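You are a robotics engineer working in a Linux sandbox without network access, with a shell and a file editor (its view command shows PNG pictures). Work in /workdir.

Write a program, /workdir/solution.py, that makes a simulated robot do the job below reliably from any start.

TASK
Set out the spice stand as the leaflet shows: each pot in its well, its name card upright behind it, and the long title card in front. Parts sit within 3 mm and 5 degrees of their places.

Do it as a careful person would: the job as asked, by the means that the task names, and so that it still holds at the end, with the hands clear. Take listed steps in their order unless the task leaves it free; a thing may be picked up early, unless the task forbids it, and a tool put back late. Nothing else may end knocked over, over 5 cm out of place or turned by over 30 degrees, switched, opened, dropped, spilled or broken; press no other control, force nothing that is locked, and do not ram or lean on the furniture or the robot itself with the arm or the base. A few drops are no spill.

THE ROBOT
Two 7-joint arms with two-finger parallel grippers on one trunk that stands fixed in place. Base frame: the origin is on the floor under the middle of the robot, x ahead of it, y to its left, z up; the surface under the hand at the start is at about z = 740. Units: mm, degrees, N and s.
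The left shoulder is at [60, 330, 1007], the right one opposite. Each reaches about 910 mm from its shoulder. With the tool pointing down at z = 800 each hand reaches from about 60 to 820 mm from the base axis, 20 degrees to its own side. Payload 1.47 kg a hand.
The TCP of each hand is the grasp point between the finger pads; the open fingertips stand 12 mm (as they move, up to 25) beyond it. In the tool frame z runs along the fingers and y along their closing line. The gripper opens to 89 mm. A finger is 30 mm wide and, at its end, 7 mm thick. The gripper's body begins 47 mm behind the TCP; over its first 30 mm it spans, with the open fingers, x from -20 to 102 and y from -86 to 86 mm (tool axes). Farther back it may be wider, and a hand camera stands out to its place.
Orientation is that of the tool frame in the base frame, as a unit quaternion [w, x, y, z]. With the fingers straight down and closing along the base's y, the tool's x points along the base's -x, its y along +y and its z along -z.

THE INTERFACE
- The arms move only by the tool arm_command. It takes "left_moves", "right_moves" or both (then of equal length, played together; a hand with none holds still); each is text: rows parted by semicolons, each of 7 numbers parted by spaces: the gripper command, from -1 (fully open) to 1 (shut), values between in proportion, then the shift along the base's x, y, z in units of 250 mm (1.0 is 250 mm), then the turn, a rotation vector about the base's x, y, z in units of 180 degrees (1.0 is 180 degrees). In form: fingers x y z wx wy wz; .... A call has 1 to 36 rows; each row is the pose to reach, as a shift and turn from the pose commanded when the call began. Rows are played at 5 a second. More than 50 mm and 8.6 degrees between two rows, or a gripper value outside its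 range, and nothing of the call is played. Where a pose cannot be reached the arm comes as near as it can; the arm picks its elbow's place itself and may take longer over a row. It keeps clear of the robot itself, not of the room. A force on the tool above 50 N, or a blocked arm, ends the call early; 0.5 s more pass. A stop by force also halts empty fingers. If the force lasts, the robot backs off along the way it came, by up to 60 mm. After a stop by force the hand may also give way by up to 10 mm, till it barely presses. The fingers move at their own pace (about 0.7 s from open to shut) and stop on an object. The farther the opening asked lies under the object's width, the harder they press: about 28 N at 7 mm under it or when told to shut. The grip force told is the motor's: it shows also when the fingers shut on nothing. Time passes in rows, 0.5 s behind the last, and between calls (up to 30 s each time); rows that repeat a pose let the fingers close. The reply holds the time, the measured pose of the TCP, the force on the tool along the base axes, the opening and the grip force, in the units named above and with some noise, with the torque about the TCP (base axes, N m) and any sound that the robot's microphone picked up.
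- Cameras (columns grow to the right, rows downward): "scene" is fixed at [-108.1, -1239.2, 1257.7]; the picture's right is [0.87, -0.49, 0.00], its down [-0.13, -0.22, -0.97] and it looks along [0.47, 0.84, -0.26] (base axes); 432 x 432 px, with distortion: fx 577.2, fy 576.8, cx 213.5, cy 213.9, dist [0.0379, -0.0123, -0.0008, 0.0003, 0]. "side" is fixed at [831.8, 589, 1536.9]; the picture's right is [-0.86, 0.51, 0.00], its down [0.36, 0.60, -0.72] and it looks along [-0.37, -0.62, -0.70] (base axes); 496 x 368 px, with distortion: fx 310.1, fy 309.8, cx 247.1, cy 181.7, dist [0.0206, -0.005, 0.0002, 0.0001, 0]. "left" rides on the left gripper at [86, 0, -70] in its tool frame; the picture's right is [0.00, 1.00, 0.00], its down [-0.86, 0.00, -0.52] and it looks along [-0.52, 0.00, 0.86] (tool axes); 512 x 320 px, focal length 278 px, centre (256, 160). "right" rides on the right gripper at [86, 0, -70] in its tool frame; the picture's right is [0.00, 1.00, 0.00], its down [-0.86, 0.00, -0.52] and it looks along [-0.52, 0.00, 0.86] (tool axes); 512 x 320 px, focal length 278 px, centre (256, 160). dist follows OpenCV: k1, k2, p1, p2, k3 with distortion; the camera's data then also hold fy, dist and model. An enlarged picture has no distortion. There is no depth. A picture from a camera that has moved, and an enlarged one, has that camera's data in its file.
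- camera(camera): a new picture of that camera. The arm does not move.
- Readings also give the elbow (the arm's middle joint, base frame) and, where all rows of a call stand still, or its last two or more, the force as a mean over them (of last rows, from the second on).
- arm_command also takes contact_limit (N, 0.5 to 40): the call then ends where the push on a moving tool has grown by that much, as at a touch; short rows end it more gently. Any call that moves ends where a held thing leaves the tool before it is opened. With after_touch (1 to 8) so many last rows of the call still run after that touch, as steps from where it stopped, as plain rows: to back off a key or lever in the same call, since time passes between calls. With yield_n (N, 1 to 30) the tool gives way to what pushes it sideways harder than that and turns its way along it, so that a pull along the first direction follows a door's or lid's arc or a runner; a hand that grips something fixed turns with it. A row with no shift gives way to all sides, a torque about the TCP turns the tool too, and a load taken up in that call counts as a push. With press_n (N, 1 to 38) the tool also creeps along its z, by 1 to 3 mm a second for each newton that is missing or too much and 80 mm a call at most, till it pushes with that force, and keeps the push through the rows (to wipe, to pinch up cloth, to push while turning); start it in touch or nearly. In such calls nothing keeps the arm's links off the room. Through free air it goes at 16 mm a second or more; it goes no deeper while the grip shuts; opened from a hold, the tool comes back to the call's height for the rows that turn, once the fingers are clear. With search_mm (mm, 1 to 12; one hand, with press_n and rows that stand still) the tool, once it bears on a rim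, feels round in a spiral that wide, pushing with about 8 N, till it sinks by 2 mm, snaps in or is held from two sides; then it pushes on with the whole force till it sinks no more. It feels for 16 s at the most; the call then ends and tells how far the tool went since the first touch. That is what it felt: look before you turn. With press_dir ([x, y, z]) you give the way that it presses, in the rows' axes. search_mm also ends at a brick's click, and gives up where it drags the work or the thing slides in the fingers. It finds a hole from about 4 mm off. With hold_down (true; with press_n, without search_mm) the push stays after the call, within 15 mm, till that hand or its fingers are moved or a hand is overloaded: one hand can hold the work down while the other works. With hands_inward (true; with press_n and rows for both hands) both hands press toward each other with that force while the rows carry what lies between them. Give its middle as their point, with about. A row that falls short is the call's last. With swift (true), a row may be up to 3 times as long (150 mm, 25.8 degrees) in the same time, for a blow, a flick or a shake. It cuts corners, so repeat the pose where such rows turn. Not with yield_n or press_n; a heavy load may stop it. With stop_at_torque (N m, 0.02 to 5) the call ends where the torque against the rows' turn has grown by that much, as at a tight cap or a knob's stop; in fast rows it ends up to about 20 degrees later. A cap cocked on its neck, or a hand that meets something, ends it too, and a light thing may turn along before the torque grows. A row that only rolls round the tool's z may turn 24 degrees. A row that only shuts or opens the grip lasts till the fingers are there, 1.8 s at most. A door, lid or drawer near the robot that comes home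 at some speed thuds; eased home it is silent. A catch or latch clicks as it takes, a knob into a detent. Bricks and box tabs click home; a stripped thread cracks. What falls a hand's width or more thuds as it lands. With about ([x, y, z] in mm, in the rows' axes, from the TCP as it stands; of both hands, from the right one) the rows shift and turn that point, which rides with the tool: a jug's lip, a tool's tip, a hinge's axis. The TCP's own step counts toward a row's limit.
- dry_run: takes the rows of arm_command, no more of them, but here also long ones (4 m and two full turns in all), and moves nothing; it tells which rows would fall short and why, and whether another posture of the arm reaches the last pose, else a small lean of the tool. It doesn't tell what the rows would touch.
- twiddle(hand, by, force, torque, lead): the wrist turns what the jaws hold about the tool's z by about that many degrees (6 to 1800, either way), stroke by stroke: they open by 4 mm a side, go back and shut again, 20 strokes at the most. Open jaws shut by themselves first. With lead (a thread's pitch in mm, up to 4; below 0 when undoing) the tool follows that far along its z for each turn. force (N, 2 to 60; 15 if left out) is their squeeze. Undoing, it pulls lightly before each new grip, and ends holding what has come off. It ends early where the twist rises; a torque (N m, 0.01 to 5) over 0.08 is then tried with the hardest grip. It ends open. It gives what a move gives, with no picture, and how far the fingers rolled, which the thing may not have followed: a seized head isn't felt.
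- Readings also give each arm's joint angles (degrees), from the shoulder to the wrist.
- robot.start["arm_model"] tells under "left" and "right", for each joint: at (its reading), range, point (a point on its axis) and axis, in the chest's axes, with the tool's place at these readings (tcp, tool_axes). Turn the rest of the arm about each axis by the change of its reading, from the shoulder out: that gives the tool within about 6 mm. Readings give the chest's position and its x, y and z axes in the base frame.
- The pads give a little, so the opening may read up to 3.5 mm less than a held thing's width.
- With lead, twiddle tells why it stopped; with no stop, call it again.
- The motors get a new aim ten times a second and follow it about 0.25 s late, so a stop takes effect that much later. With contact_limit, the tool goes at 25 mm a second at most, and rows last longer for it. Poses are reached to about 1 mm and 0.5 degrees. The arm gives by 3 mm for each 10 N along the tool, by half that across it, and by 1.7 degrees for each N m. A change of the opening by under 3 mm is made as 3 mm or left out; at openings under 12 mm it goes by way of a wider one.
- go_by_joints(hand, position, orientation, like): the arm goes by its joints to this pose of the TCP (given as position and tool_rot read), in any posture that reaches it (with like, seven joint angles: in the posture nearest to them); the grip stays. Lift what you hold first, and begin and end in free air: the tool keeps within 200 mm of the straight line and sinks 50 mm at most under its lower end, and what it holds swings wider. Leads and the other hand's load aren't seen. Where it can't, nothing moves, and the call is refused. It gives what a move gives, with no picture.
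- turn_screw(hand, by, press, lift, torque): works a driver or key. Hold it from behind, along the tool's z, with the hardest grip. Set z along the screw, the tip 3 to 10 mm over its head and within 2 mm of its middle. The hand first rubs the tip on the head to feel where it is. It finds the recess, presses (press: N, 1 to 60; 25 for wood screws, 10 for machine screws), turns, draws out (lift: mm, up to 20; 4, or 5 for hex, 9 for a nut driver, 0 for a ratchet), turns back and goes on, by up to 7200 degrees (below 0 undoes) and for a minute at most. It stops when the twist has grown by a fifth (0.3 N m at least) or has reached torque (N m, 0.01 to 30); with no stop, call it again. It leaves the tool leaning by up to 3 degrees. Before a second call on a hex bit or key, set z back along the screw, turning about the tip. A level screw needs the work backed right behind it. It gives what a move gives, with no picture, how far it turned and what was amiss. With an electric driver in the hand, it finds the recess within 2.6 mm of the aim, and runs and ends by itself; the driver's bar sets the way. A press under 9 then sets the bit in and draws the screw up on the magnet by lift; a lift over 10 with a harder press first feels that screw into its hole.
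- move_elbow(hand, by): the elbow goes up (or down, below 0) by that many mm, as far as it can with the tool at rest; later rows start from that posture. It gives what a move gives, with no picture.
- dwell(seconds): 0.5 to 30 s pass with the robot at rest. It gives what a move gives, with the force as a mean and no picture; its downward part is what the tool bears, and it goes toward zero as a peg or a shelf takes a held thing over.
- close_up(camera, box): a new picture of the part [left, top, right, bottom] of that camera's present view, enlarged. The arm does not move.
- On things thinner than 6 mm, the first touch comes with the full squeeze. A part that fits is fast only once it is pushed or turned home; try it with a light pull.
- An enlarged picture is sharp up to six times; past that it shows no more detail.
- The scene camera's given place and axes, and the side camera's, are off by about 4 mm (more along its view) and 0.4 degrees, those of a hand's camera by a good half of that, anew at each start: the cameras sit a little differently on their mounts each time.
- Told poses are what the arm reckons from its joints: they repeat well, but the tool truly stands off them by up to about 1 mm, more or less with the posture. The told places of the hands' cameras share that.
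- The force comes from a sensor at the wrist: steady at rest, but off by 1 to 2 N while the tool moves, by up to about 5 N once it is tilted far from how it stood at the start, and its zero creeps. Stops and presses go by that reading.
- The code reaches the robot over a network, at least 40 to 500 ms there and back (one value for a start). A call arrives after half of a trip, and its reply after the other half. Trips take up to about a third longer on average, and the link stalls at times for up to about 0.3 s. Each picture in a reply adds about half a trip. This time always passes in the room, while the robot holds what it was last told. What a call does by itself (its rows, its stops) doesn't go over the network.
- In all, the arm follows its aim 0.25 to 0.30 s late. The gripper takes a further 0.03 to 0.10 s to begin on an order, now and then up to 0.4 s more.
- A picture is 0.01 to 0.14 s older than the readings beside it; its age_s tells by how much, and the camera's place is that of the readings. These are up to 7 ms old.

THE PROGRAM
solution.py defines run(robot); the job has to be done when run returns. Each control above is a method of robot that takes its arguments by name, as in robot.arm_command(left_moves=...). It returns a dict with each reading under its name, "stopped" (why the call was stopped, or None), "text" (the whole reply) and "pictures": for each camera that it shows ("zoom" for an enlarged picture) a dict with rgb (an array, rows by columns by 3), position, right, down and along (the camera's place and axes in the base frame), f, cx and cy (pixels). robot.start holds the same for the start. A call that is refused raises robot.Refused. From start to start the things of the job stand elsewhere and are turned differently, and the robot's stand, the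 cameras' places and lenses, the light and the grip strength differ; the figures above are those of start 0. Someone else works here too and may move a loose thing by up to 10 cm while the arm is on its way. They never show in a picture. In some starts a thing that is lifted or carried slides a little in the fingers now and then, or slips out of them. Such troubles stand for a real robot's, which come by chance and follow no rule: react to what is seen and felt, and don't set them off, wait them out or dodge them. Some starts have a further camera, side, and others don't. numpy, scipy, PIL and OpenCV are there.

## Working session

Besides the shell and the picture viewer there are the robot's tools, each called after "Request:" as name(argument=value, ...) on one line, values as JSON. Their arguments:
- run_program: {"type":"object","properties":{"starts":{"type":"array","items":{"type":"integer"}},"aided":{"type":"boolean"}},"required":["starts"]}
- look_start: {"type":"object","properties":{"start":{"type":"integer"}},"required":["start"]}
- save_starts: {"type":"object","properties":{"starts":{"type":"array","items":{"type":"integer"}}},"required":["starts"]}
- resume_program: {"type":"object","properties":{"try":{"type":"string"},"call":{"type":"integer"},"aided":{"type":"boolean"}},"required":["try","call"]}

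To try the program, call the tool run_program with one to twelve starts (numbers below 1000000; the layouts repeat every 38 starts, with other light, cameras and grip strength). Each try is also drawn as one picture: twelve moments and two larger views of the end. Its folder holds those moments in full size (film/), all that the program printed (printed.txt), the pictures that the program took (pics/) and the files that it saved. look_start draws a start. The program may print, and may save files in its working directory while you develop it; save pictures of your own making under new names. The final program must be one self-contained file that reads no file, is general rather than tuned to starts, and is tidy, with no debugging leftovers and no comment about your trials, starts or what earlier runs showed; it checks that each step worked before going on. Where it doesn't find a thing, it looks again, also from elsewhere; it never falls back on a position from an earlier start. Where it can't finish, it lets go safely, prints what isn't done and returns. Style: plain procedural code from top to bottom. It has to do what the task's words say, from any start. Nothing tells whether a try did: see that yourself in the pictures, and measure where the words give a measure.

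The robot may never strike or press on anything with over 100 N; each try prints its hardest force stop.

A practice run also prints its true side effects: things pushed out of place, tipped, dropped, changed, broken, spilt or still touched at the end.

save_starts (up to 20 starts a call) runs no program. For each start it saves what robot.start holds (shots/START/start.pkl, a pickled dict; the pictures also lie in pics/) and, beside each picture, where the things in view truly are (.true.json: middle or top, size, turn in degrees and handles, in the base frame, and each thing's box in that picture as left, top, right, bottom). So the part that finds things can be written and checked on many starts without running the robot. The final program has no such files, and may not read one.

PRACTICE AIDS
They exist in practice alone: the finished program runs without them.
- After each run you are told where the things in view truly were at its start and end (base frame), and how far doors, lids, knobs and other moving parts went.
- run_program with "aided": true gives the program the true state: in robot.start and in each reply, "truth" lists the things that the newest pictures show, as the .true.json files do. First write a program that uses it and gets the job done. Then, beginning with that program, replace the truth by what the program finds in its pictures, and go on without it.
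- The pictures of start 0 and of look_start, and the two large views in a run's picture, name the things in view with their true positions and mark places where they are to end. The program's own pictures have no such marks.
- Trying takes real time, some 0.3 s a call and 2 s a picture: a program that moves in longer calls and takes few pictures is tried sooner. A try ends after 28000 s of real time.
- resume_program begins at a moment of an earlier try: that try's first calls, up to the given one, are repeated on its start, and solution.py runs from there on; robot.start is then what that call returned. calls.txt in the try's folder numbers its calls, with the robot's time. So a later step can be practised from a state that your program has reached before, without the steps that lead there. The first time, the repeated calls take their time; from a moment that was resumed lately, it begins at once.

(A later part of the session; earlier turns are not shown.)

```bash
cd /workdir && head -c 28000 src/e_work.py
```

```text
# ----------------------------------------------------------------- planning

HOVER = DEPTH + 18  # how far above its seat a part is measured
LEEWAY = 38  # how far from its place the stand may be left
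HAND_SKIN = {opening: skin(hand_boxes(opening)) for opening in (14, 60, 70)}


def hand_for(name):
    return "left" if name in POTS else "right"


def approach_opening(name):
    return 60 if name in POTS else 14


def grips(name):
    """The hand's possible poses in a part's frame, each with a cost."""
    if name in POTS:
        return [(at(z=POT_HEIGHT - 8, ry=-tilt) @ DOWN @ at(z=-12), abs(tilt - 5) / 4) for tilt in (0, 5, 10, 15)]
    length, height = CARD_SIZE[name]
    choices = []
    for x, flip, tilt in itertools.product((0, -37, 37) if length > 100 else (0,), (0, 180), range(-40, 41, 5)):
        overlap = 0.5 - 15 * np.sin(np.radians(abs(tilt))) if length > 100 else 13
        grip = at(x, 0, height - overlap, rz=flip) @ at(ry=tilt) @ DOWN @ at(z=-12)
        choices.append((grip, (tilt / 12) ** 2 * (5 if length > 100 else 1) + abs(x) / 10))
    return choices


def pose_cost(name, pose, lift, obstacles=None):
    """A cost for the hand's pose at a part: for strain on the arm and, with obstacles, for lack of room."""
    hand = hand_for(name)
    total = strain(hand, pose) + strain(hand, raised(pose, lift))
    total += abs(roll(hand, pose) - (70 if hand == "left" else 270)) / 40
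    if obstacles and total < 300:
        gap = clearance(placed(pose, HAND_SKIN[approach_opening(name)]), obstacles)
        total += max(0, 6 - gap) ** 2 / 2 + 30 * max(0, 0.5 - gap)
    return total


def plan_seat(name, stand, grip, obstacles=None):
    """The cheapest way to seat a part held by this grip: the cost, and its seat in the stand's frame."""
    seats = [SEAT[name] @ at(rz=turn) for turn in (range(0, 360, 10) if name in POTS else [0])]
    options = [(pose_cost(name, stand @ seat @ grip, HOVER, obstacles), seat) for seat in seats]
    return min(options, key=lambda option: option[0])


def plan_take(name, stand, obstacles=None):
    """The cheapest way to take a part so that it can be seated.

    Returns the cost, how the part turns as it is gripped, and the hand's pose in its frame then.
    """
    if name in POTS:
        turns = [(at(rz=turn), 0) for turn in range(0, 360, 10)]
    else:
        turns = [(at(rx=lean), 6 * lean ** 2) for lean in (0, -1, 1, -2, 2)]
    options = []
    for grip, price in grips(name):
        price += plan_seat(name, stand, grip, obstacles)[0]
        options += [(price + extra + pose_cost(name, POSE[name] @ turn @ grip, DEPTH, obstacles), turn, grip)
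                    for turn, extra in turns]
    return min(options, key=lambda option: option[0])


def near_face():
    """The stand's side that faces the robot: a pose on it, with x pointing at the stand's weight."""
    faces = [POSE["stand"] @ at(y=15, rz=turn) @ at(x=-depth) for turn, depth in ((0, 111), (90, 111), (180, 111), (270, 81))]
    return max(faces, key=lambda face: face[0, 0])


def plan_pull():
    """How far to draw the stand toward the robot so that all its places are in easy reach."""
    stand, inward = POSE["stand"], -near_face()[:3, 0]
    outline, obstacles = placed(stand, skin(BOXES["stand"])), things("stand")
    waiting, options = [name for name in STEPS if name not in LOST and CARRIER.get(name) != "stand"], []
    for distance in (0, 20, LEEWAY + 2, 60, 75, 90, 105, 120):
        shifts = [distance * at(rz=turn)[:3, :3] @ inward for turn in (0, -6, 6, -12, 12)]
        gaps = [min(clearance(outline + k * shift, obstacles) for k in (0.25, 0.5, 0.75, 1)) for shift in shifts]
        shift, gap = max(zip(shifts, gaps), key=lambda option: min(option[1], 6))
        cost = sum(plan_take(name, at(*shift) @ stand)[0] for name in waiting)
        options.append((cost + (distance > 0) * (15 + distance / 3 + 10 * max(0, 3 - gap))
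                        + 30 * (distance > LEEWAY + 2), shift))
    return min(options, key=lambda option: option[0])[1]


def watch_pose(name):
    """Where the left hand sees a card's slot nearly face on, clear of the right arm."""
    seat = POSE["stand"] @ SEAT[name]
    target = placed(seat, (0, 0, HOVER))
    arm = np.linspace(SHOULDER["right"][:2], target[:2], 40)
    options = []
    for side, turn in itertools.product((90, -90), range(-45, 46, 5)):
        bearing = heading(seat[:, 0]) + side + turn
        if not -115 < (bearing + 180) % 360 - 180 < 0:
            continue
        pose = viewpoint("left", target, bearing, 56, 310)
        room = norm(arm - placed(pose, (0, 0, -247))[:2], axis=1).min()
        options.append((strain("left", pose) + abs(turn) / 2 + max(0, 200 - room) / 2, pose))
    return min(options, key=lambda option: option[0])[1]


# ----------------------------------------------------------------- the work

def lower(hand, goal, step=3, limit=4):
    """Go down by feel; returns how far above the goal the hand came to rest."""
    move(hand, goal, step=step, still=2, limit=limit)
    return tool(hand)[2, 3] - goal[2, 3]


def rise(hand, by):
    move(hand, eased(hand, raised(AIM[hand], by)), step=15, still=3)


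def stand_view(hand):
    """A new view of the stand, in which it has been measured again."""
    view = take_view(hand)
    if not follow(view, "stand"):
        raise Trouble("the stand is not where it was")
    return view


def draw_stand_near():
    """Take the stand by the wall between two empty wells and draw it within easy reach."""
    filled = [SEAT[name][:2, 3] for name in load("stand") if name in POTS]
    walls = [(x, y, z) for _, y, z in WELLS[::3] for x in (-37, 37) if all(norm(well - (x, y)) > 40 for well in filled)]
    hands = [hand for hand in SHOULDER if not load(hand)]
    shift, options = plan_pull(), []
    if not walls or not shift.any():
        return
    for hand, (x, y, z), flip, tilt in itertools.product(hands, walls, (90, 270), (0, 6, 12)):
        grip = at(x, y, z - 9 + tilt / 4, rz=flip) @ at(ry=-tilt) @ DOWN @ at(z=-fingertip(42))
        pose = POSE["stand"] @ grip
        gap = clearance(placed(pose, skin(hand_boxes(42)[-3:])), things())
        cost = strain(hand, pose) + strain(hand, at(*shift) @ pose)
        options.append((cost + tilt / 2 + z / 5 + max(0, 10 - gap) ** 2, hand, grip))
    _, hand, grip = min(options, key=lambda option: option[0])
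    park(other(hand))
    travel(hand, eased(hand, raised(POSE["stand"] @ grip, 60)), 44)
    stand_view(hand)
    goal = at(*shift) @ POSE["stand"]
    if lower(hand, POSE["stand"] @ grip) < 3:
        set_fingers(hand, 20)
        if width(hand) > 24:
            before = tool(hand)
            move(hand, goal @ grip, step=5, still=3, limit=25)
            note("stand", at(*(tool(hand) - before)[:2, 3]) @ POSE["stand"])
        set_fingers(hand, 44)
    rise(hand, 60)
    stand_view(hand)
    if norm((POSE["stand"] - goal)[:2, 3]) > 15:
        raise Trouble("the stand did not come along")


def push_stand_back():
    """Ease the stand back toward where it was drawn from, with two fingertips on its near face."""
    way, face = (ROBOT["home"] - POSE["stand"])[:3, 3], near_face()
    if norm(way) < LEEWAY + 6 or way @ face[:3, 0] < norm(way) / 2:
        return
    shift = at(*way * (1 - (LEEWAY - 8) / norm(way)))
    pose = face @ at(z=12, ry=-16) @ DOWN @ at(15, 0, -fingertip(75))
    hand = min(SHOULDER, key=lambda hand: strain(hand, pose) + strain(hand, shift @ pose))
    grip, away = inv(POSE["stand"]) @ pose, at(*-18 * face[:3, 0])
    park(other(hand))
    travel(hand, raised(away @ pose, 110), 75)
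    stand_view(hand)
    before = POSE["stand"]
    move(hand, raised(away @ before @ grip, 50), step=20, still=0)
    if lower(hand, away @ before @ grip, 5) < 3:
        move(hand, at(*-8 * face[:3, 0]) @ before @ grip, step=3, still=0, limit=25)
        move(hand, shift @ before @ grip, step=1, still=3, limit=25)
        note("stand", at(*(tool(hand) - before @ grip)[:2, 3]) @ before)
    move(hand, away @ AIM[hand], step=3, still=0)
    rise(hand, 110)
    stand_view(hand)
    if norm((ROBOT["home"] - POSE["stand"])[:3, 3]) > LEEWAY + 6:
        raise Trouble("the stand did not slide back")


def look_again(name):
    """Find a part anew, with all that stands about it."""
    if name in CARDS:
        find_cards(POSE["rack"][:2, 3])
    elif name in find_pots(POSE[name][:2, 3]):
        lose(name)
        raise Trouble("the %s was not found" % name)


def still_there(view, name):
    """Look at a part from above before taking it; returns whether all is where it was."""
    before = dict(POSE)
    if name in CARDS:
        seen = follow(view, "rack")
    else:
        found = spot_pots(view, POSE[name], [pot for pot in POTS if pot not in CARRIER], 120)
        POSE.update(found)
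        seen = name in found
    if not seen:
        look_again(name)
    elif name in CARDS:
        slot = at(*POSE[name][:3, 3], rz=heading(POSE[name][:, 0]))
        pose, quality = fit_in_slot(view, name, slot)
        POSE[name] = pose if quality > SURE and leans(pose) else slot
    return seen and all(norm((POSE[thing] - pose)[:3, 3]) < 6 for thing, pose in before.items())


def grasp(hand, name, pose):
    """Go down to a part, grip it and lift it a little; returns whether the hand has it."""
    opening = OPENING[hand]
    move(hand, eased(hand, backed(pose, 38)), step=15, still=0)
    if lower(hand, pose, 5, 6) > 3:
        return False
    set_fingers(hand, 30 if name in POTS else 0)
    if not holds(hand, name) or width(hand) > opening - 9:
        set_fingers(hand, opening)
        return False
    POSE[name], CARRIER[name], ROBOT["taken at"] = tool(hand) @ inv(pose) @ POSE[name], hand, tool(hand)
    move(hand, raised(AIM[hand], DEPTH + 2), step=6)
    return True


def let_go(name):
    hand = CARRIER.pop(name)
    set_fingers(hand, width(hand) + (14 if name in POTS else 10.5))


def post_other_hand(name):
    """The hand that does not set this part goes out of the way or, for a card, to where it can watch."""
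    if name in POTS:
        park("right")
    else:
        travel("left", watch_pose(name), FULLY_OPEN)


def take(name):
    """Pick a part up."""
    hand = hand_for(name)
    for _ in range(5):
        post_other_hand(name)
        _, turn, grip = plan_take(name, POSE["stand"], things(name))
        travel(hand, eased(hand, raised(POSE[name] @ turn @ grip, 70)), approach_opening(name))
        if still_there(take_view(hand), name):
            POSE[name] = POSE[name] @ turn
            if grasp(hand, name, POSE[name] @ grip):
                return
            POSE[name] = POSE[name] @ inv(turn)
            rise(hand, 70)
            look_again(name)
    raise Trouble("the %s could not be taken" % name)


def watch(name):
    """A close view of a card and the stand, from the left hand, tied to the stand's known pose."""
    view = take_view("left", placed(POSE["stand"] @ SEAT[name], (0, 0, HOVER)), 250)
    guesses = [POSE["stand"]] + sweep(view, POSE["stand"], EDGES["stand"], 8, [0])
    pose, quality = best_fit(view, "stand", guesses, (3, 3, 1.5, 0.15, 0.15, 0.4))
    if quality < SURE:
        raise Trouble("the stand is not where it was")
    view["pose"] = POSE["stand"] @ inv(pose) @ view["pose"]
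    return view


def measure_held(name):
    """Measure the stand, and how the part lies in the fingers."""
    hand = hand_for(name)
    view = stand_view(hand)
    if name in POTS:
        guess = POSE[name] @ at(rz=heading((inv(POSE[name]) @ tool(hand))[:, 1]) - 90)
        spreads = (5, 0.7, 5, 0.5, 6, 0)
        pose, quality = fit(view, name, guess, spreads, 4)
        if quality < 0.8:
            slid = [guess @ at(x, 0, z + 30, ry=turn) @ at(z=-30)
                    for x in (-7, 0, 7) for z in (-12, -6, 0, 6, 12) for turn in (-14, 0, 14)]
            pose, quality = best_fit(view, name, [pose] + slid, spreads)
        pose = pose @ inv(guess) @ POSE[name]
    else:
        view = watch(name)
        face = POSE[name] @ at(z=CARD_SIZE[name][1] / 2, rx=90)
        edges = placed_edges(inv(face) @ POSE[name], EDGES[name])
        slid = sweep(view, face, edges, 25, np.arange(-30, 31, 1.5), 2, 1)
        pose, quality = best_fit(view, name, [POSE[name]] + [pose @ inv(face) @ POSE[name] for pose in slid],
                                 (5, 0.05, 5, 0.02, 5, 0.02))
    if quality < 0.45:
        raise Trouble("the %s is not seen in the fingers" % name)
    POSE[name] = pose


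def seating(name, seat, lift):
    """The hand's pose that brings the part it holds this far above its seat."""
    return raised(POSE["stand"] @ seat, lift) @ inv(POSE[name]) @ tool(hand_for(name))


def steady_card(hand, pose):
    """Stand a card on its edge: the fingers close in without gripping it, and open again."""
    move(hand, pose, opening=4.2, still=7)
    set_fingers(hand, 13)


def seat_part(name):
    """Bring the held part over its place, set it in and let go."""
    hand = hand_for(name)
    post_other_hand(name)
    _, seat = plan_seat(name, POSE["stand"], inv(POSE[name]) @ tool(hand), things(name))
    travel(hand, eased(hand, seating(name, seat, HOVER)))
    for _ in range(6):
        expected = seating(name, seat, 0)
        measure_held(name)
        change = parts(inv(expected) @ seating(name, seat, 0))
        if norm(change[:3]) > 6 or norm(change[3:]) > 4:
            travel(hand, eased(hand, seating(name, seat, HOVER)))
            continue
        move(hand, seating(name, seat, DEPTH + 6), step=8)
        goal = seating(name, seat, 0.3)
        short = lower(hand, goal, 2.5)
        if 3 < short < DEPTH - 4:
            short = lower(hand, goal, 1.5, 7)
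        if short < 5:
            resting = tool(hand)
            let_go(name)
            POSE[name], CARRIER[name] = POSE["stand"] @ seat, "stand"
            if name in CARDS:
                steady_card(hand, resting)
            move(hand, raised(AIM[hand], 28), step=10, still=0)
            rise(hand, 40)
            return
        move(hand, eased(hand, raised(AIM[hand], HOVER - short)), step=8, still=3)
    raise Trouble("the %s does not go into its place" % name)


def how_it_sits(view, name):
    """What a view from above shows of a part in its place: "right", "leaning" or "unseen"."""
    seat = POSE["stand"] @ SEAT[name]
    pose, quality = fit(view, name, seat, (2, 2, 1, 1, 1, 0), 3) if name in POTS else fit_in_slot(view, name, seat)
    if quality < 0.5 or norm((pose - seat)[:3, 3]) > 3:
        return "unseen"
    POSE[name] = pose
    return "leaning" if name in CARDS and leans(pose) else "right"


def straighten(name):
    """Reach over the top of a card that leans in its slot, and stand it up."""
    seat, (length, height) = POSE["stand"] @ SEAT[name], CARD_SIZE[name]
    overlap, opening = (13, 14) if name == "title card" else (7, 20)
    foot = seat @ at(y=0.8 * np.sign(parts(inv(seat) @ POSE[name])[3]))
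    points, options = skin(hand_boxes(opening)), []
    for hand, x, flip, tilt in itertools.product(SHOULDER, (-37, 37) if length > 100 else (0,), (0, 180), range(-50, 51, 10)):
        pose = foot @ at(x, 0, height - overlap + 15 * np.sin(np.radians(abs(tilt))), rz=flip) @ at(ry=tilt)
        pose = pose @ DOWN @ at(z=-fingertip(opening))
        gap = clearance(placed(pose, points), things(name))
        cost = strain(hand, pose) + strain(hand, raised(pose, 20))
        options.append((cost + (tilt / 12) ** 2 + max(0, 3 - gap) ** 2 + 8 * (hand == "left"), hand, pose))
    _, hand, pose = min(options, key=lambda option: option[0])
    park(other(hand))
    travel(hand, eased(hand, raised(pose, 40)), opening)
    pose = inv(POSE["stand"]) @ pose
    stand_view(hand)
    pose = POSE["stand"] @ pose
    move(hand, raised(pose, overlap + 4), step=10, still=0)
    if lower(hand, pose, 3, 3) < 3:
        steady_card(hand, pose)
    move(hand, raised(AIM[hand], 18), step=10, still=0)
    rise(hand, 35)


def look_at(target, distance, turn=0):
    """A slanting view of a point of the stand, across its slots."""
    stand, options = POSE["stand"], []
    for hand, side in itertools.product(SHOULDER, (90, -90)):
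        pose = viewpoint(hand, placed(stand, target), heading(stand[:, 0]) + side + turn, 27, distance)
        cost = strain(hand, pose) + norm((pose - tool(hand))[:3, 3]) / 40
        options.append((cost + 100 * bool(load(hand)), hand, pose))
    _, hand, pose = min(options, key=lambda option: option[0])
    park(other(hand))
    travel(hand, pose, FULLY_OPEN)
    return stand_view(hand)


def check_part(name, just_set):
    """Look closely at a part in its place and mend what is amiss; returns whether it sat right."""
    state = how_it_sits(stand_view(hand_for(name)), name) if just_set else "unseen"
    for turn in (20, -35):
        if state == "unseen":
            state = how_it_sits(look_at(placed(SEAT[name], (0, 0, 35)), 220, turn), name)
    if state == "leaning":
        straighten(name)
    if state == "unseen":
        lose(name)
    return state == "right"


def plan_righting(hand, name, pose, opening):
    """The cost and the hand's poses to take a pot at this pose, and put it down as near upright as can be."""
    obstacles, options = things(name), []
    spots = [at(x, POSE["stand"][1, 3] + y, TABLE) for x in range(340, 700, 30) for y in range(-90, 421, 30)]
    spot = max(spots, key=lambda spot: min(70, clearance(spot[:3, 3], obstacles)) - norm((spot - pose)[:2, 3]) / 30
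               - max(abs(norm((spot[:3, 3] - SHOULDER[arm])[:2]) - 550) for arm in (hand, "left")) / 3)
    by_wall = [at(ry=angle) @ DOWN @ at(z=-15) for angle in range(0, 360, 15)]
    by_ends = [at(ry=90) @ DOWN @ at(z=-15, rz=flip) for flip in (90, -90)]
    rests = [(price, at(z=np.abs(at(ry=lean)[2, :3]) @ (POT_RADIUS, 0, POT_HEIGHT / 2), ry=lean))
             for angle, price in ((0, 0), (15, 4), (30, 10), (90, 70), (120, 85)) for lean in {angle, -angle}]

    def cheapest(choices):
        costs = []
        for price, choice in choices:
            cost = price + strain(hand, choice) + strain(hand, raised(choice, 40)) + 20 * (1 + choice[2, 2])
            cost += max(0, slack(hand, choice) - 230) / 4
            fair = choice[2, 2] < -0.49 and cost < 500
            sweep_in = np.vstack([placed(backed(choice, by), HAND_SKIN[opening]) for by in (0, 35)])
            gap = clearance(sweep_in, obstacles + [TABLE_TOP]) if fair else -20
            costs.append(cost + max(0, 5 - gap) ** 2 + 40 * max(0, 1 - gap))
        return min(costs), choices[np.argmin(costs)][1]

    for grip in by_wall + by_ends:
        cost, taking = cheapest([(0, pose @ MIDDLE @ at(rz=spin) @ grip) for spin in range(0, 360, 15)])
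        extra, putting = cheapest([(price, spot @ at(rz=turn) @ rest @ grip)
                                   for price, rest in rests for turn in range(0, 360, 30)])
        options.append((cost + extra, taking, putting))
    return min(options, key=lambda option: option[0])


def right_pot(name):
    """Pick a fallen pot up and put it on the free table: upright if there is room to, else as it lies."""
    centre, options = (POSE[name] @ MIDDLE)[:3, 3], []
    hand = nearer_hand(centre)
    for price, pose, opening in ((0, POSE[name], 60), (150, at(*centre) @ inv(MIDDLE), 70)):
        cost, taking, putting = plan_righting(hand, name, pose, opening)
        options.append((price + cost, taking, putting, opening))
    cost, taking, putting, opening = min(options, key=lambda option: option[0])
    if cost > 800:
        raise Trouble("the %s lies out of reach" % name)
    park(other(hand))
    travel(hand, eased(hand, backed(taking, 55)), opening)
    if grasp(hand, name, taking):
        travel(hand, raised(putting, 20))
        lower(hand, raised(putting, -6))
        let_go(name)
    move(hand, eased(hand, backed(AIM[hand], 45)), step=10, still=0)
    rise(hand, 50)


def recover_pot(name):
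    """Find a pot that has gone missing, and bring it to where it can be taken again."""
    for _ in range(6):
        if name in CARRIER:
            withdraw(CARRIER[name])
        lose(name)
        pose = POSE[name] = find_fallen(name)
        upright = pose[2, 2] > 0.99
        if upright and norm((pose - POSE["stand"] @ SEAT[name])[:3, 3]) < 5:
            CARRIER[name] = "stand"
            return
        if upright and abs(pose[2, 3] - floor_under(pose)) < 5:
            POSE[name] = at(*pose[:2, 3], floor_under(pose))
            return
        right_pot(name)
    raise Trouble("the %s could not be stood up" % name)


def recover_card(name):
    """Find a card that has dropped into its place, or back into the rack."""
    view = look_at(placed(SEAT[name], (0, 0, 35)), 220, 20)
    if how_it_sits(view, name) != "unseen" and has_colour(view, name, POSE[name]):
        CARRIER[name] = "stand"
    else:
        lose(name)
        find_cards(POSE["rack"][:2, 3])


def set_part(name):
    """Get a part into its place from wherever it is; returns whether there was anything to do."""
    for attempt in range(5):
        if name in LOST:
            (recover_pot if name in POTS else recover_card)(name)
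            del LOST[name]
        to_set = CARRIER.get(name) != "stand"
        if to_set:
            if name not in load(hand_for(name)):
                take(name)
            seat_part(name)
        if check_part(name, to_set):
            return to_set or attempt > 0
    raise Trouble("the %s does not sit right" % name)


def inspect():
    """Look the whole stand over; returns the parts that are not seen to sit right."""
    view = look_at((0, 0, 60), 300)
    return [name for name in STEPS if how_it_sits(view, name) != "right"]


def regroup():
    """After any trouble: lift the hands clear, and find the stand again."""
    for hand in ("right", "left"):
        park(hand)
    if "stand" in POSE:
        find_stand("right" if load("left") else "left", POSE["stand"][:2, 3])


def persist(step, *arguments):
    """Do a step; after trouble, regroup and try again."""
    for attempt in range(5):
        try:
            if attempt:
                regroup()
                if step is set_part:
                    draw_stand_near()
            return step(*arguments)
        except (Trouble, ROBOT["robot"].Refused) as trouble:
            print("Trouble: %s." % trouble)
    raise Trouble("the trouble does not go away")


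def survey():
    """Find the stand, the pots and the cards."""
    for hand in SHOULDER:
        park(hand)
    calibrate("left", (650, 20))
    x, y = POSE["stand"][:2, 3]
    if find_pots((x, y + 245)):
        raise Trouble("the pots were not all found")
    calibrate("right", (x, y))
    find_cards((x, y - 270))


def finish():
    """Put the stand back and look it over, till there is nothing left to mend."""
    for _ in range(4):
        persist(push_stand_back)
        if not any([persist(set_part, name) for name in persist(inspect)]):
            return
    raise Trouble("the parts do not stay right")


def withdraw(hand):
    """Put back what a hand still holds, and take the hand out of the way."""
    for name in load(hand):
        travel(hand, eased(hand, raised(ROBOT["taken at"], 40)))
        lower(hand, ROBOT["taken at"])
        let_go(name)
    park(hand)


def run(robot):
    ROBOT.update(robot=robot, readings=robot.start)
    for hand in SHOULDER:
        AIM[hand], OPENING[hand], MOUNT[hand] = tool(hand), FULLY_OPEN, at()
    try:
        persist(survey)
        persist(draw_stand_near)
        for name in STEPS:
            persist(set_part, name)
        finish()
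        print("The spice stand is set out.")
    except Trouble as trouble:
        print("Not finished: %s." % trouble)
        print("Not in place:", ", ".join(name for name in STEPS if CARRIER.get(name) != "stand") or "nothing")
    for hand in ("right", "left"):
        try:
            withdraw(hand)
        except (Trouble, robot.Refused) as trouble:
            print("The %s hand is not clear: %s." % (hand, trouble))
```

```bash
cd /workdir && tail -c +28001 src/e_work.py; cat src/z_dev.py
```

```text
# ======== development only
import pickle as _pk, time as _tm, traceback as _tb
np.set_printoptions(precision=2, suppress=True, linewidth=200)
_D = {"n": 0, "truth": {}}
def _wrap(fname, after=None, before=None):
    f = globals()[fname]
    def g(*a, **k):
        if before: before(*a, **k)
        r = f(*a, **k)
        if after: after(r, *a, **k)
        return r
    globals()[fname] = g
def _clock(): return "%6.1f" % ROBOT["readings"].get("clock", 0)
def _mv(r, hand, *goals, **k):
    R = ROBOT["readings"]; e = parts(inv(goals[-1]) @ tool(hand)) if goals else np.zeros(6)
    print(_clock(), "  mv", hand[0], tool(hand)[:3, 3].round(), "e", e[:3].round(1), round(norm(e[3:]), 1), "sl %d roll %d w %.1f" % (slack(hand, tool(hand)), roll(hand, tool(hand)), width(hand)),
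          "F", np.round(R[hand + "_wrist_force"], 0), "j", np.round(R[hand + "_joint angles"][:3]).astype(int), R["stopped"] or "", "SOUND " + R["text"][-200:] if "thud" in R["text"] or "click" in R["text"] else "")
_wrap("move", _mv)
_wrap("park", lambda r, h: print(_clock(), "  park", h, tool(h)[:3, 3].round(), np.round(ROBOT["readings"][h + "_joint angles"]), ROBOT["readings"]["stopped"] or ""))
_make = make_view
def make_view(picture, hand, hands):
    v = _make(picture, hand, hands); _D["n"] += 1; v["n"] = _D["n"]
    d = {k: picture[k] for k in ("position", "right", "down", "along", "f", "cx", "cy")}
    d["png"] = cv2.imencode(".png", np.array(picture["rgb"])[:, :, ::-1])[1]
    _pk.dump(dict(picture=d, hand=hand, hands=hands, POSE=dict(POSE), MOUNT=dict(MOUNT), CARRIER=dict(CARRIER), tools={h: tool(h) for h in SHOULDER}), open("v%03d.pkl" % v["n"], "wb"))
    return v
def _bf(r, view, name, *a, **k):
  if a[1] is not TUMBLED: print(_clock(), "  fit v%d" % view["n"], name, parts(r[0]).round(1), "q %.2f" % r[1])
_wrap("best_fit", _bf)
def _f(r, view, name, guess, *a, **k):
    import sys
    if sys._getframe(2).f_code.co_name in ("still_there", "measure_held", "how_it_sits", "take"):
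        print(_clock(), "  fit v%d" % view["n"], name, "d", parts(inv(guess) @ r[0]).round(1), "q %.2f" % r[1])
_wrap("fit", _f)
_wrap("calibrate", lambda r, h, *a: print(_clock(), "MOUNT", h, parts(MOUNT[h])))
_wrap("plan_pull", lambda r: print(_clock(), "PULL", r))
_wrap("find_pots", lambda r, *a: print(_clock(), "POTS missing", r, {n[:4]: POSE[n][:3, 3].round().tolist() for n in POTS if n in POSE}, "pot board" in POSE))
_wrap("set_part", None, lambda n, *a: print(_clock(), "PART", n))
def _tr(name):
    t = ROBOT["readings"].get("truth", []); t = t["things"] if isinstance(t, dict) else t
    name = {"title card": "long title card"}.get(name, name.replace(" card", " name card"))
    return next(("TRUE tilt %s" % x["tilt"] for x in t if x["name"] == name), "")
_wrap("how_it_sits", lambda r, v, n: print(_clock(), "SITS v%d" % v["n"], n, r, parts(inv(POSE["stand"] @ SEAT[n]) @ POSE[n]).round(1) if n in POSE else "", _tr(n)))
_wrap("inspect", lambda r: print(_clock(), "INSPECT", r))
_wrap("straighten", None, lambda n: print(_clock(), "STRAIGHTEN", n))
_wrap("regroup", None, lambda: print(_clock(), "REGROUP", ROBOT["readings"]["stopped"], "lost", {k: v[:3, 3].round() for k, v in LOST.items()}, ROBOT["readings"]["text"].split("right_elbow")[1].split("chest position")[0][25:].replace("\n", " ")))
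def _tt(name):
    t = ROBOT["readings"].get("truth", []); t = t["things"] if isinstance(t, dict) else t
    return next(("TRUE %s %s" % (x["centre"], x["tilt"]) for x in t if x["name"] == name), "")
def _pt(P): return "%s tilt %d" % ((P @ MIDDLE)[:3, 3].round(), np.degrees(np.arccos(P[2, 2].clip(-1, 1))))
_wrap("fit_tumbled", lambda r, v, n, c: print(_clock(), "TUMBLED v%d" % v["n"], n, _pt(r[0]), "q %.2f" % r[1], has_colour(v, n, r[0]), _tt(n)))
_wrap("plan_righting", lambda r, h, n, p, o: print(_clock(), "RIGHTING", h, o, "cost %d" % r[0], "take", r[1][:3, 3].round(), r[1][:3, 2], "put", r[2][:3, 3].round(), r[2][:3, 2]))
_mh = measure_held
def measure_held(name, *a):
    b = POSE[name]; r = _mh(name, *a); print(_clock(), "HELD", name, parts(inv(b) @ POSE[name])); return r
_wrap("lower", lambda r, *a, **k: print(_clock(), "  lower short %.1f" % r))
def _verdict():
    t = {}
    for c in ("scene", "right", "left"):
        r = ROBOT["robot"].camera(camera=c).get("truth")
        if r is None: return ""
        t.update({x["name"]: x for x in (r["things"] if isinstance(r, dict) else r)})
    t = {**_D["truth"], **t}
    if "spice stand" not in t: return "no stand"
    S = at(*t["spice stand"]["centre"][:2], 740, rz=t["spice stand"]["yaw"]); bad = []; worst = 0
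    for n in STEPS:
        x = t.get({"title card": "long title card"}.get(n, n.replace(" card", " name card")))
        if not x: bad.append(n + "?"); continue
        e = placed(inv(S @ SEAT[n]), x["centre"]) - (0, 0, 19 if n in POTS else CARD_SIZE[n][1] / 2); worst = max(worst, norm(e))
        if norm(e) > 3 or x["tilt"] > 2: bad.append("%s %s tilt %s" % (n, e.round(), x["tilt"]))
    return "VERDICT %s worst %.1f" % (bad or "ok", worst)
_arm = {}
def _keep(r, hand, *a):
    ROBOT["robot"]; t = ROBOT["readings"].get("truth")
    if t is not None: _D["truth"].update({x["name"]: x for x in (t["things"] if isinstance(t, dict) else t)})
_wrap("move", lambda r, hand, *a, **k: _keep(r, hand))
_wrap("park", lambda r, hand: _keep(r, hand))
_run = run
def run(robot):
    import sys, io
    out = sys.stdout; log = open("log.txt", "w"); sys.stdout = log; t = _tm.time()
    try:
        _run(robot)
    except Exception:
        _tb.print_exc(file=log); print("EXC", _tb.format_exc().splitlines()[-1], file=log)
    finally:
        sys.stdout = out; log.close()
    L = open("log.txt").read().splitlines()
    print("real %.0f s" % (_tm.time() - t), [l.split("INSPECT")[1] for l in L if "INSPECT" in l], "straighten", sum("STRAIGHTEN" in l for l in L), [l[:90] for l in L if l.startswith(("Trouble", "Not", "EXC", "The"))], _verdict())
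```

```bash
cd /workdir && cat dv.py ed.py exp.py x10.py; grep -n -E "PART|SITS|HELD|Trouble|INSPECT|REGROUP|lower" runs/045_start23/log.txt | head -120
```

```text
import pickle,glob,time,sys
for f in sorted(glob.glob('/workdir/src/[a-e]_*.py')): exec(open(f).read())
from mont import mont
np.set_printoptions(precision=2,suppress=True,linewidth=170)
def lv(run,n):
    d=pickle.load(open('/workdir/runs/%s/v%03d.pkl'%(run,n),'rb')); p=d['picture']; p['rgb']=cv2.imdecode(p['png'],1)[:,:,::-1]
    for D,k in((POSE,'POSE'),(MOUNT,'MOUNT'),(CARRIER,'CARRIER')): D.clear(); D.update(d[k])
    v=make_view(p,d['hand'],d['hands']); v['rgb']=p['rgb']; v['tools']=d['tools']; return v
def draw(v,names=(),sc=2,r=12):
    im=cv2.resize(np.ascontiguousarray(v['rgb'][:,:,::-1]),None,fx=sc,fy=sc,interpolation=cv2.INTER_CUBIC)
    for n in names:
        n,T=(n,POSE[n]) if isinstance(n,str) else n
        e=EDGES[n][in_sight(v,n,T,EDGES[n][:,:3])]
        for x,y in pixels(v,camera_pose(v),placed(T,e[:,:3])): cv2.circle(im,(int((x*sc-0.5)*16),int((y*sc-0.5)*16)),r,(0,255,0) if n in('stand','rack') else (255,0,255),-1,cv2.LINE_AA,4)
    return im
if __name__=='__main__':
    run=sys.argv[1]; sc=float(sys.argv[2]); ims=[]; ns=[int(a) for a in sys.argv[3:] if a.isdigit()]
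    for n in ns:
        v=lv(run,n); ims.append(draw(v,[] if 'raw' in sys.argv else list(POSE),sc))
    mont(ims,max(1,int(1600/512/sc)),'/workdir/v/a.png',1,ns)
import re
def sub(f,a,b):
    s=open(f).read(); assert a in s,(f,a); open(f,'w').write(s.replace(a,b))
def subdef(f,name,new):
    s=open(f).read(); i=s.index('def %s('%name); m=re.search(r'\n\n\n(?=\S)',s[i:]); j=i+m.start() if m else len(s.rstrip('\n'))
    open(f,'w').write(s[:i]+new.strip('\n')+s[j:] if new else s[:i]+s[j+3:])
A,B,C,D,W,Z=['src/'+n+'.py' for n in('a_model','b_vision','c_motion','d_find','e_work','z_dev')]
"""python3 exp.py RUN VIEW tail.py : solution.py = core + saved state + tail"""
import sys,pickle,glob,numpy as np
run,n,tail=sys.argv[1:4]
d=pickle.load(open('runs/%s/v%03d.pkl'%(run,int(n)),'rb'))
s=''.join(open(f).read() for f in sorted(glob.glob('src/[a-e]_*.py')))
if 'dev' in sys.argv: s+=open('src/z_dev.py').read()
s+='\nnp.set_printoptions(precision=2, suppress=True, linewidth=200)\ndef restore(robot):\n    ROBOT.update(robot=robot, readings=robot.start, drawn=np.zeros(2))\n'
s+='    POSE.update({k:np.array(v) for k,v in %r.items()})\n'%{k:v.tolist() for k,v in d['POSE'].items()}
s+='    MOUNT.update({k:np.array(v) for k,v in %r.items()})\n    CARRIER.update(%r)\n'%({k:v.tolist() for k,v in d['MOUNT'].items()},d['CARRIER'])
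s+='''    for h in SHOULDER:
        AIM[h]=tool(h); OPENING[h]=width(h) if not load(h) else 30 if h=="left" else 0
def TR(name,r=None):
    t=(r or ROBOT["readings"]).get("truth",[]); t=t["things"] if isinstance(t,dict) else t
    name={"title card":"long title card","stand":"spice stand"}.get(name,name.replace(" card"," name card"))
    return next((x for x in t if x["name"]==name),{})
'''
s+=open(tail).read()
if 'dev' in sys.argv: s+="""
_x=run
def run(robot):
    import sys
    out=sys.stdout; sys.stdout=open("log.txt","w")
    try: _x(robot)
    except Exception: print(_tb.format_exc()[-600:])
    finally:
        sys.stdout.close(); sys.stdout=out
        print("".join(l for l in open("log.txt") if not l.lstrip()[:1].isdigit()))
"""
open('solution.py','w').write(s)
def run(robot):
    restore(robot); ROBOT["home"]=at(609,111,740,rz=-94)
    LOST["sumac card"]=at(636,-146,831)
    for name in STEPS[5:7]:
        persist(set_part,name)
    print("done",[ (n,TR(n).get("centre"),TR(n).get("tilt")) for n in ("sumac card",)])
32:Trouble: the stand is not where it was.
33:  80.3 REGROUP None lost {}  left joints allow a turn about the tool's z of: [40.0, -340.0] 
45: 105.4   lower short -0.2
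51: 114.2 PART salt pot
56: 123.1   lower short 0.2
65: 130.6 HELD salt pot [ -7.24  -0.86 -11.95   0.09  -1.     0.  ]
71: 134.0 HELD salt pot [ 10.94  -0.18   5.16  -0.   -16.26  -0.  ]
76: 136.7 HELD salt pot [ 17.05   1.55 -10.25  -0.42 -17.94  -0.05]
81: 140.4 HELD salt pot [-1.06  0.01  1.2   0.03  2.4   0.  ]
84: 144.5   lower short 7.3
86: 146.2   lower short 7.1
90: 148.1 HELD salt pot [ 1.49 -0.03 -1.12  0.05 -2.5  -0.  ]
93: 152.2   lower short 6.5
95: 154.0   lower short 6.4
99: 156.1 HELD salt pot [ 1.    0.19  0.09 -0.05 -1.6   0.  ]
102: 160.2   lower short 5.6
104: 161.9   lower short 5.6
106:Trouble: the salt pot does not go into its place.
107: 164.0 REGROUP None lost {}  left joints allow a turn about the tool's z of: [60.0, -310.0] 
115: 172.9 PART salt pot
120: 187.8 HELD salt pot [ 0.26 -0.22 -0.4   0.07 -0.8   0.  ]
123: 192.0   lower short 6.0
125: 194.0   lower short 5.5
129: 196.2 HELD salt pot [-0.22 -0.14 -0.33  0.05 -0.   -0.  ]
132: 200.3   lower short 5.7
134: 201.9   lower short 5.6
138: 204.1 HELD salt pot [-0.15 -0.15 -0.03  0.05 -0.04  0.  ]
141: 208.2   lower short 5.6
143: 209.9   lower short 5.4
147: 212.2 HELD salt pot [ 0.13  0.   -0.06  0.1   0.09  0.  ]
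150: 216.3   lower short 5.4
152: 218.2   lower short 5.2
156: 220.3 HELD salt pot [-0.18  0.14  0.09 -0.03  0.02 -0.  ]
159: 224.5   lower short 5.6
161: 226.2   lower short 5.4
165: 228.4 HELD salt pot [-0.03 -0.03 -0.21  0.01 -0.01 -0.  ]
168: 232.6   lower short 5.5
170: 234.2   lower short 5.4
172:Trouble: the salt pot does not go into its place.
173: 236.4 REGROUP None lost {}  left joints allow a turn about the tool's z of: [80.0, -300.0] 
181: 244.9 PART salt pot
187: 259.1 HELD salt pot [  9.48  -0.37   2.64   0.19 -17.29   0.01]
191: 262.0 HELD salt pot [ 2.35 -0.27  1.19 -0.02 -4.38 -0.  ]
195: 264.0 HELD salt pot [ 0.5   0.23  0.26 -0.02 -0.85 -0.  ]
198: 268.6   lower short -0.1
204: 273.5 SITS v31 salt pot right [ 0.6  0.7 -0.2 -0.1  0.1 -0. ] TRUE tilt 0
205: 273.5 PART pepper pot
211: 283.5   lower short 0.3
221: 292.3 HELD pepper pot [ 0.06  0.72 -0.69 -0.13  0.83  0.  ]
224: 297.3   lower short -0.5
230: 302.2 SITS v35 pepper pot right [ 0.4  0.8 -0.9 -0.4 -0.6  0. ] TRUE tilt 0
231: 302.2 PART sumac pot
236: 310.7   lower short -0.7
246: 321.9 HELD sumac pot [-0.42  0.43  0.15 -0.13  1.1   0.  ]
249: 327.0   lower short 0.2
255: 331.9 SITS v38 sumac pot right [ 0.4 -0.2 -0.1 -0.4 -0.3 -0. ] TRUE tilt 0
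256: 331.9 PART salt card
263: 343.7   lower short -0.2
272: 354.7 HELD salt card [-0.31 -0.   -0.04  0.    0.08 -0.  ]
275: 359.8   lower short -0.2
283: 368.7 SITS v42 salt card right [-1.2  0.   0.1  0.3 -0.3  0.1] TRUE tilt 0
284: 368.7 PART pepper card
291: 379.4   lower short 0.2
300: 389.1 HELD pepper card [ 0.09  0.01  0.29 -0.   -0.37  0.  ]
303: 394.2   lower short 0.2
311: 403.1 SITS v46 pepper card right [-0.1 -0.1  0.  -0.  -0.  -0.3] TRUE tilt 0
312: 403.1 PART sumac card
319: 413.5   lower short -0.3
328: 422.4 HELD sumac card [ 0.43  0.    0.8  -0.    0.04  0.  ]
331: 427.4   lower short 0.1
339: 436.3 SITS v50 sumac card right [-0.2  0.   0.1  0.2 -0.  -0.2] TRUE tilt 0
340: 436.3 PART paprika pot
346: 448.7   lower short -0.2
356: 458.3 HELD paprika pot [-0.12  0.78 -0.46  0.08  0.77 -0.  ]
359: 463.2   lower short 0.7
365: 468.3 SITS v53 paprika pot right [-0.1  0.4 -0.8 -0.2 -0.6 -0. ] TRUE tilt 0
366: 468.3 PART turmeric pot
371: 476.3   lower short 0.1
376:Trouble: the turmeric pot slipped out of the fingers.
377: 481.9 REGROUP stopped in row 1 (left hand): the held thing left the tool; the commanded pose is now the measured one lost {'turmeric pot': array([599., 259., 807.])}  left joints allow a turn about the tool's z of: [100.0, -320.0] 
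385: 489.3 PART turmeric pot
409: 543.1   lower short -0.0
415: 555.0   lower short 5.4
428: 589.0   lower short -0.2
433:Trouble: the turmeric pot slipped out of the fingers.
434: 596.8 REGROUP stopped in row 8 (left hand): the held thing left the tool; the commanded pose is now the measured one lost {'turmeric pot': array([578., 205., 807.])}  left joints allow a turn about the tool's z of: [100.0, -290.0] 
442: 606.3 PART turmeric pot
459: 637.3   lower short -0.1
468: 647.1 HELD turmeric pot [-0.74  0.55 -0.03  0.13  1.12  0.  ]
471: 651.5   lower short 0.2
477: 656.5 SITS v71 turmeric pot right [-0.6  0.6 -0.3 -0.3 -0.3  0. ] TRUE tilt 0
478: 656.5 PART oregano pot
485: 667.0   lower short 0.0
495: 678.5 HELD oregano pot [-0.43  0.46 -0.32 -0.02  0.98 -0.  ]
498: 683.4   lower short -0.2
504: 688.3 SITS v74 oregano pot right [-0.4  0.3 -0.5 -0.1 -0.4  0. ] TRUE tilt 0
505: 688.3 PART paprika card
512: 699.6   lower short -0.3
521: 711.7 HELD paprika card [ 23.22   0.    -9.94  -0.   -21.27  -0.  ]
527: 715.5 HELD paprika card [ 0.24  0.    0.15 -0.    0.61  0.  ]
530: 720.5   lower short 0.1
538: 729.3 SITS v80 paprika card right [-0.6  0.9 -0.  -0.4 -0.1 -0.1] TRUE tilt 2
539: 729.3 PART turmeric card
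546: 740.0   lower short -0.1
555: 751.0 HELD turmeric card [ 0.34 -0.   -0.48  0.   -0.33 -0.  ]
558: 755.9   lower short 0.2
566: 764.8 SITS v84 turmeric card right [-0.3 -0.   0.  -0.4 -0.1  0. ] TRUE tilt 4
567: 764.8 PART oregano card
574: 775.1   lower short -0.5
583: 784.2 HELD oregano card [ 0.19 -0.    0.03  0.    0.31 -0.  ]
586: 789.3   lower short 0.6
594: 798.1 SITS v88 oregano card right [0.3 0.6 0.  0.7 0.  0. ] TRUE tilt 4
595: 798.1 PART title card
602: 809.7   lower short -0.3
611: 819.9 HELD title card [-0.33 -0.01  0.45 -0.    0.12  0.  ]
614: 824.9   lower short 0.2
622: 833.8 SITS v92 title card right [-0.  -0.   0.2  0.1  0.  -0.2] TRUE tilt 0
628: 842.4 SITS v93 salt pot right [ 0.7  0.3 -0.1 -0.2  0.1 -0. ] TRUE tilt 0
630: 842.4 SITS v93 pepper pot right [ 0.3  0.6 -0.4 -0.3  0.  -0. ] TRUE tilt 0
632: 842.4 SITS v93 sumac pot right [ 1.9 -0.3  0.   0.2  0.3 -0. ] TRUE tilt 21
```

```bash
cd /workdir && ls runs | tail -30; for d in runs/036_* runs/045_*; do grep -E "fit v[0-9]+ [a-z]+ pot d" -A1 $d/log.txt | grep -B1 "SITS" | grep "fit v" | awk '{print $NF}' | sort | head -4 | tr '\n' ' '; echo $d; done
```

```text
036_start13
036_start14
036_start15
036_start16
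036_start18
036_start19
036_start2
036_start3
036_start33
036_start4
037_start13
038_start13
039_start13
040_start13
041_start18
042_start18
043_start19
044_start19
045_start21
045_start23
045_start25
045_start26
045_start27
045_start28
045_start29
045_start30
045_start34
045_start35
045_start37
045_start38
0.85 0.90 0.92 0.92 runs/036_start10
0.86 0.92 0.92 0.93 runs/036_start12
0.88 0.91 0.91 0.92 runs/036_start13
0.85 0.90 0.93 0.93 runs/036_start14
0.83 0.90 0.92 0.92 runs/036_start15
0.82 0.90 0.92 0.93 runs/036_start16
0.90 0.92 0.95 0.98 runs/036_start18
0.91 0.96 0.98 runs/036_start19
0.89 0.91 0.93 0.94 runs/036_start2
0.88 0.90 0.92 0.92 runs/036_start3
0.80 0.90 0.92 0.93 runs/036_start33
0.88 0.91 0.93 0.93 runs/036_start4
0.89 0.92 0.92 0.93 runs/045_start21
0.70 0.72 0.77 0.86 runs/045_start23
0.92 0.93 0.94 0.95 runs/045_start25
0.86 0.90 0.91 0.92 runs/045_start26
0.81 0.93 0.93 0.94 runs/045_start27
0.89 0.91 0.92 0.94 runs/045_start28
0.91 0.92 0.93 0.94 runs/045_start29
0.88 0.90 0.92 0.93 runs/045_start30
0.88 0.91 0.93 0.93 runs/045_start34
0.84 0.89 0.92 0.92 runs/045_start35
0.89 0.89 0.93 0.93 runs/045_start37
0.78 0.88 0.90 0.92 runs/045_start38
```

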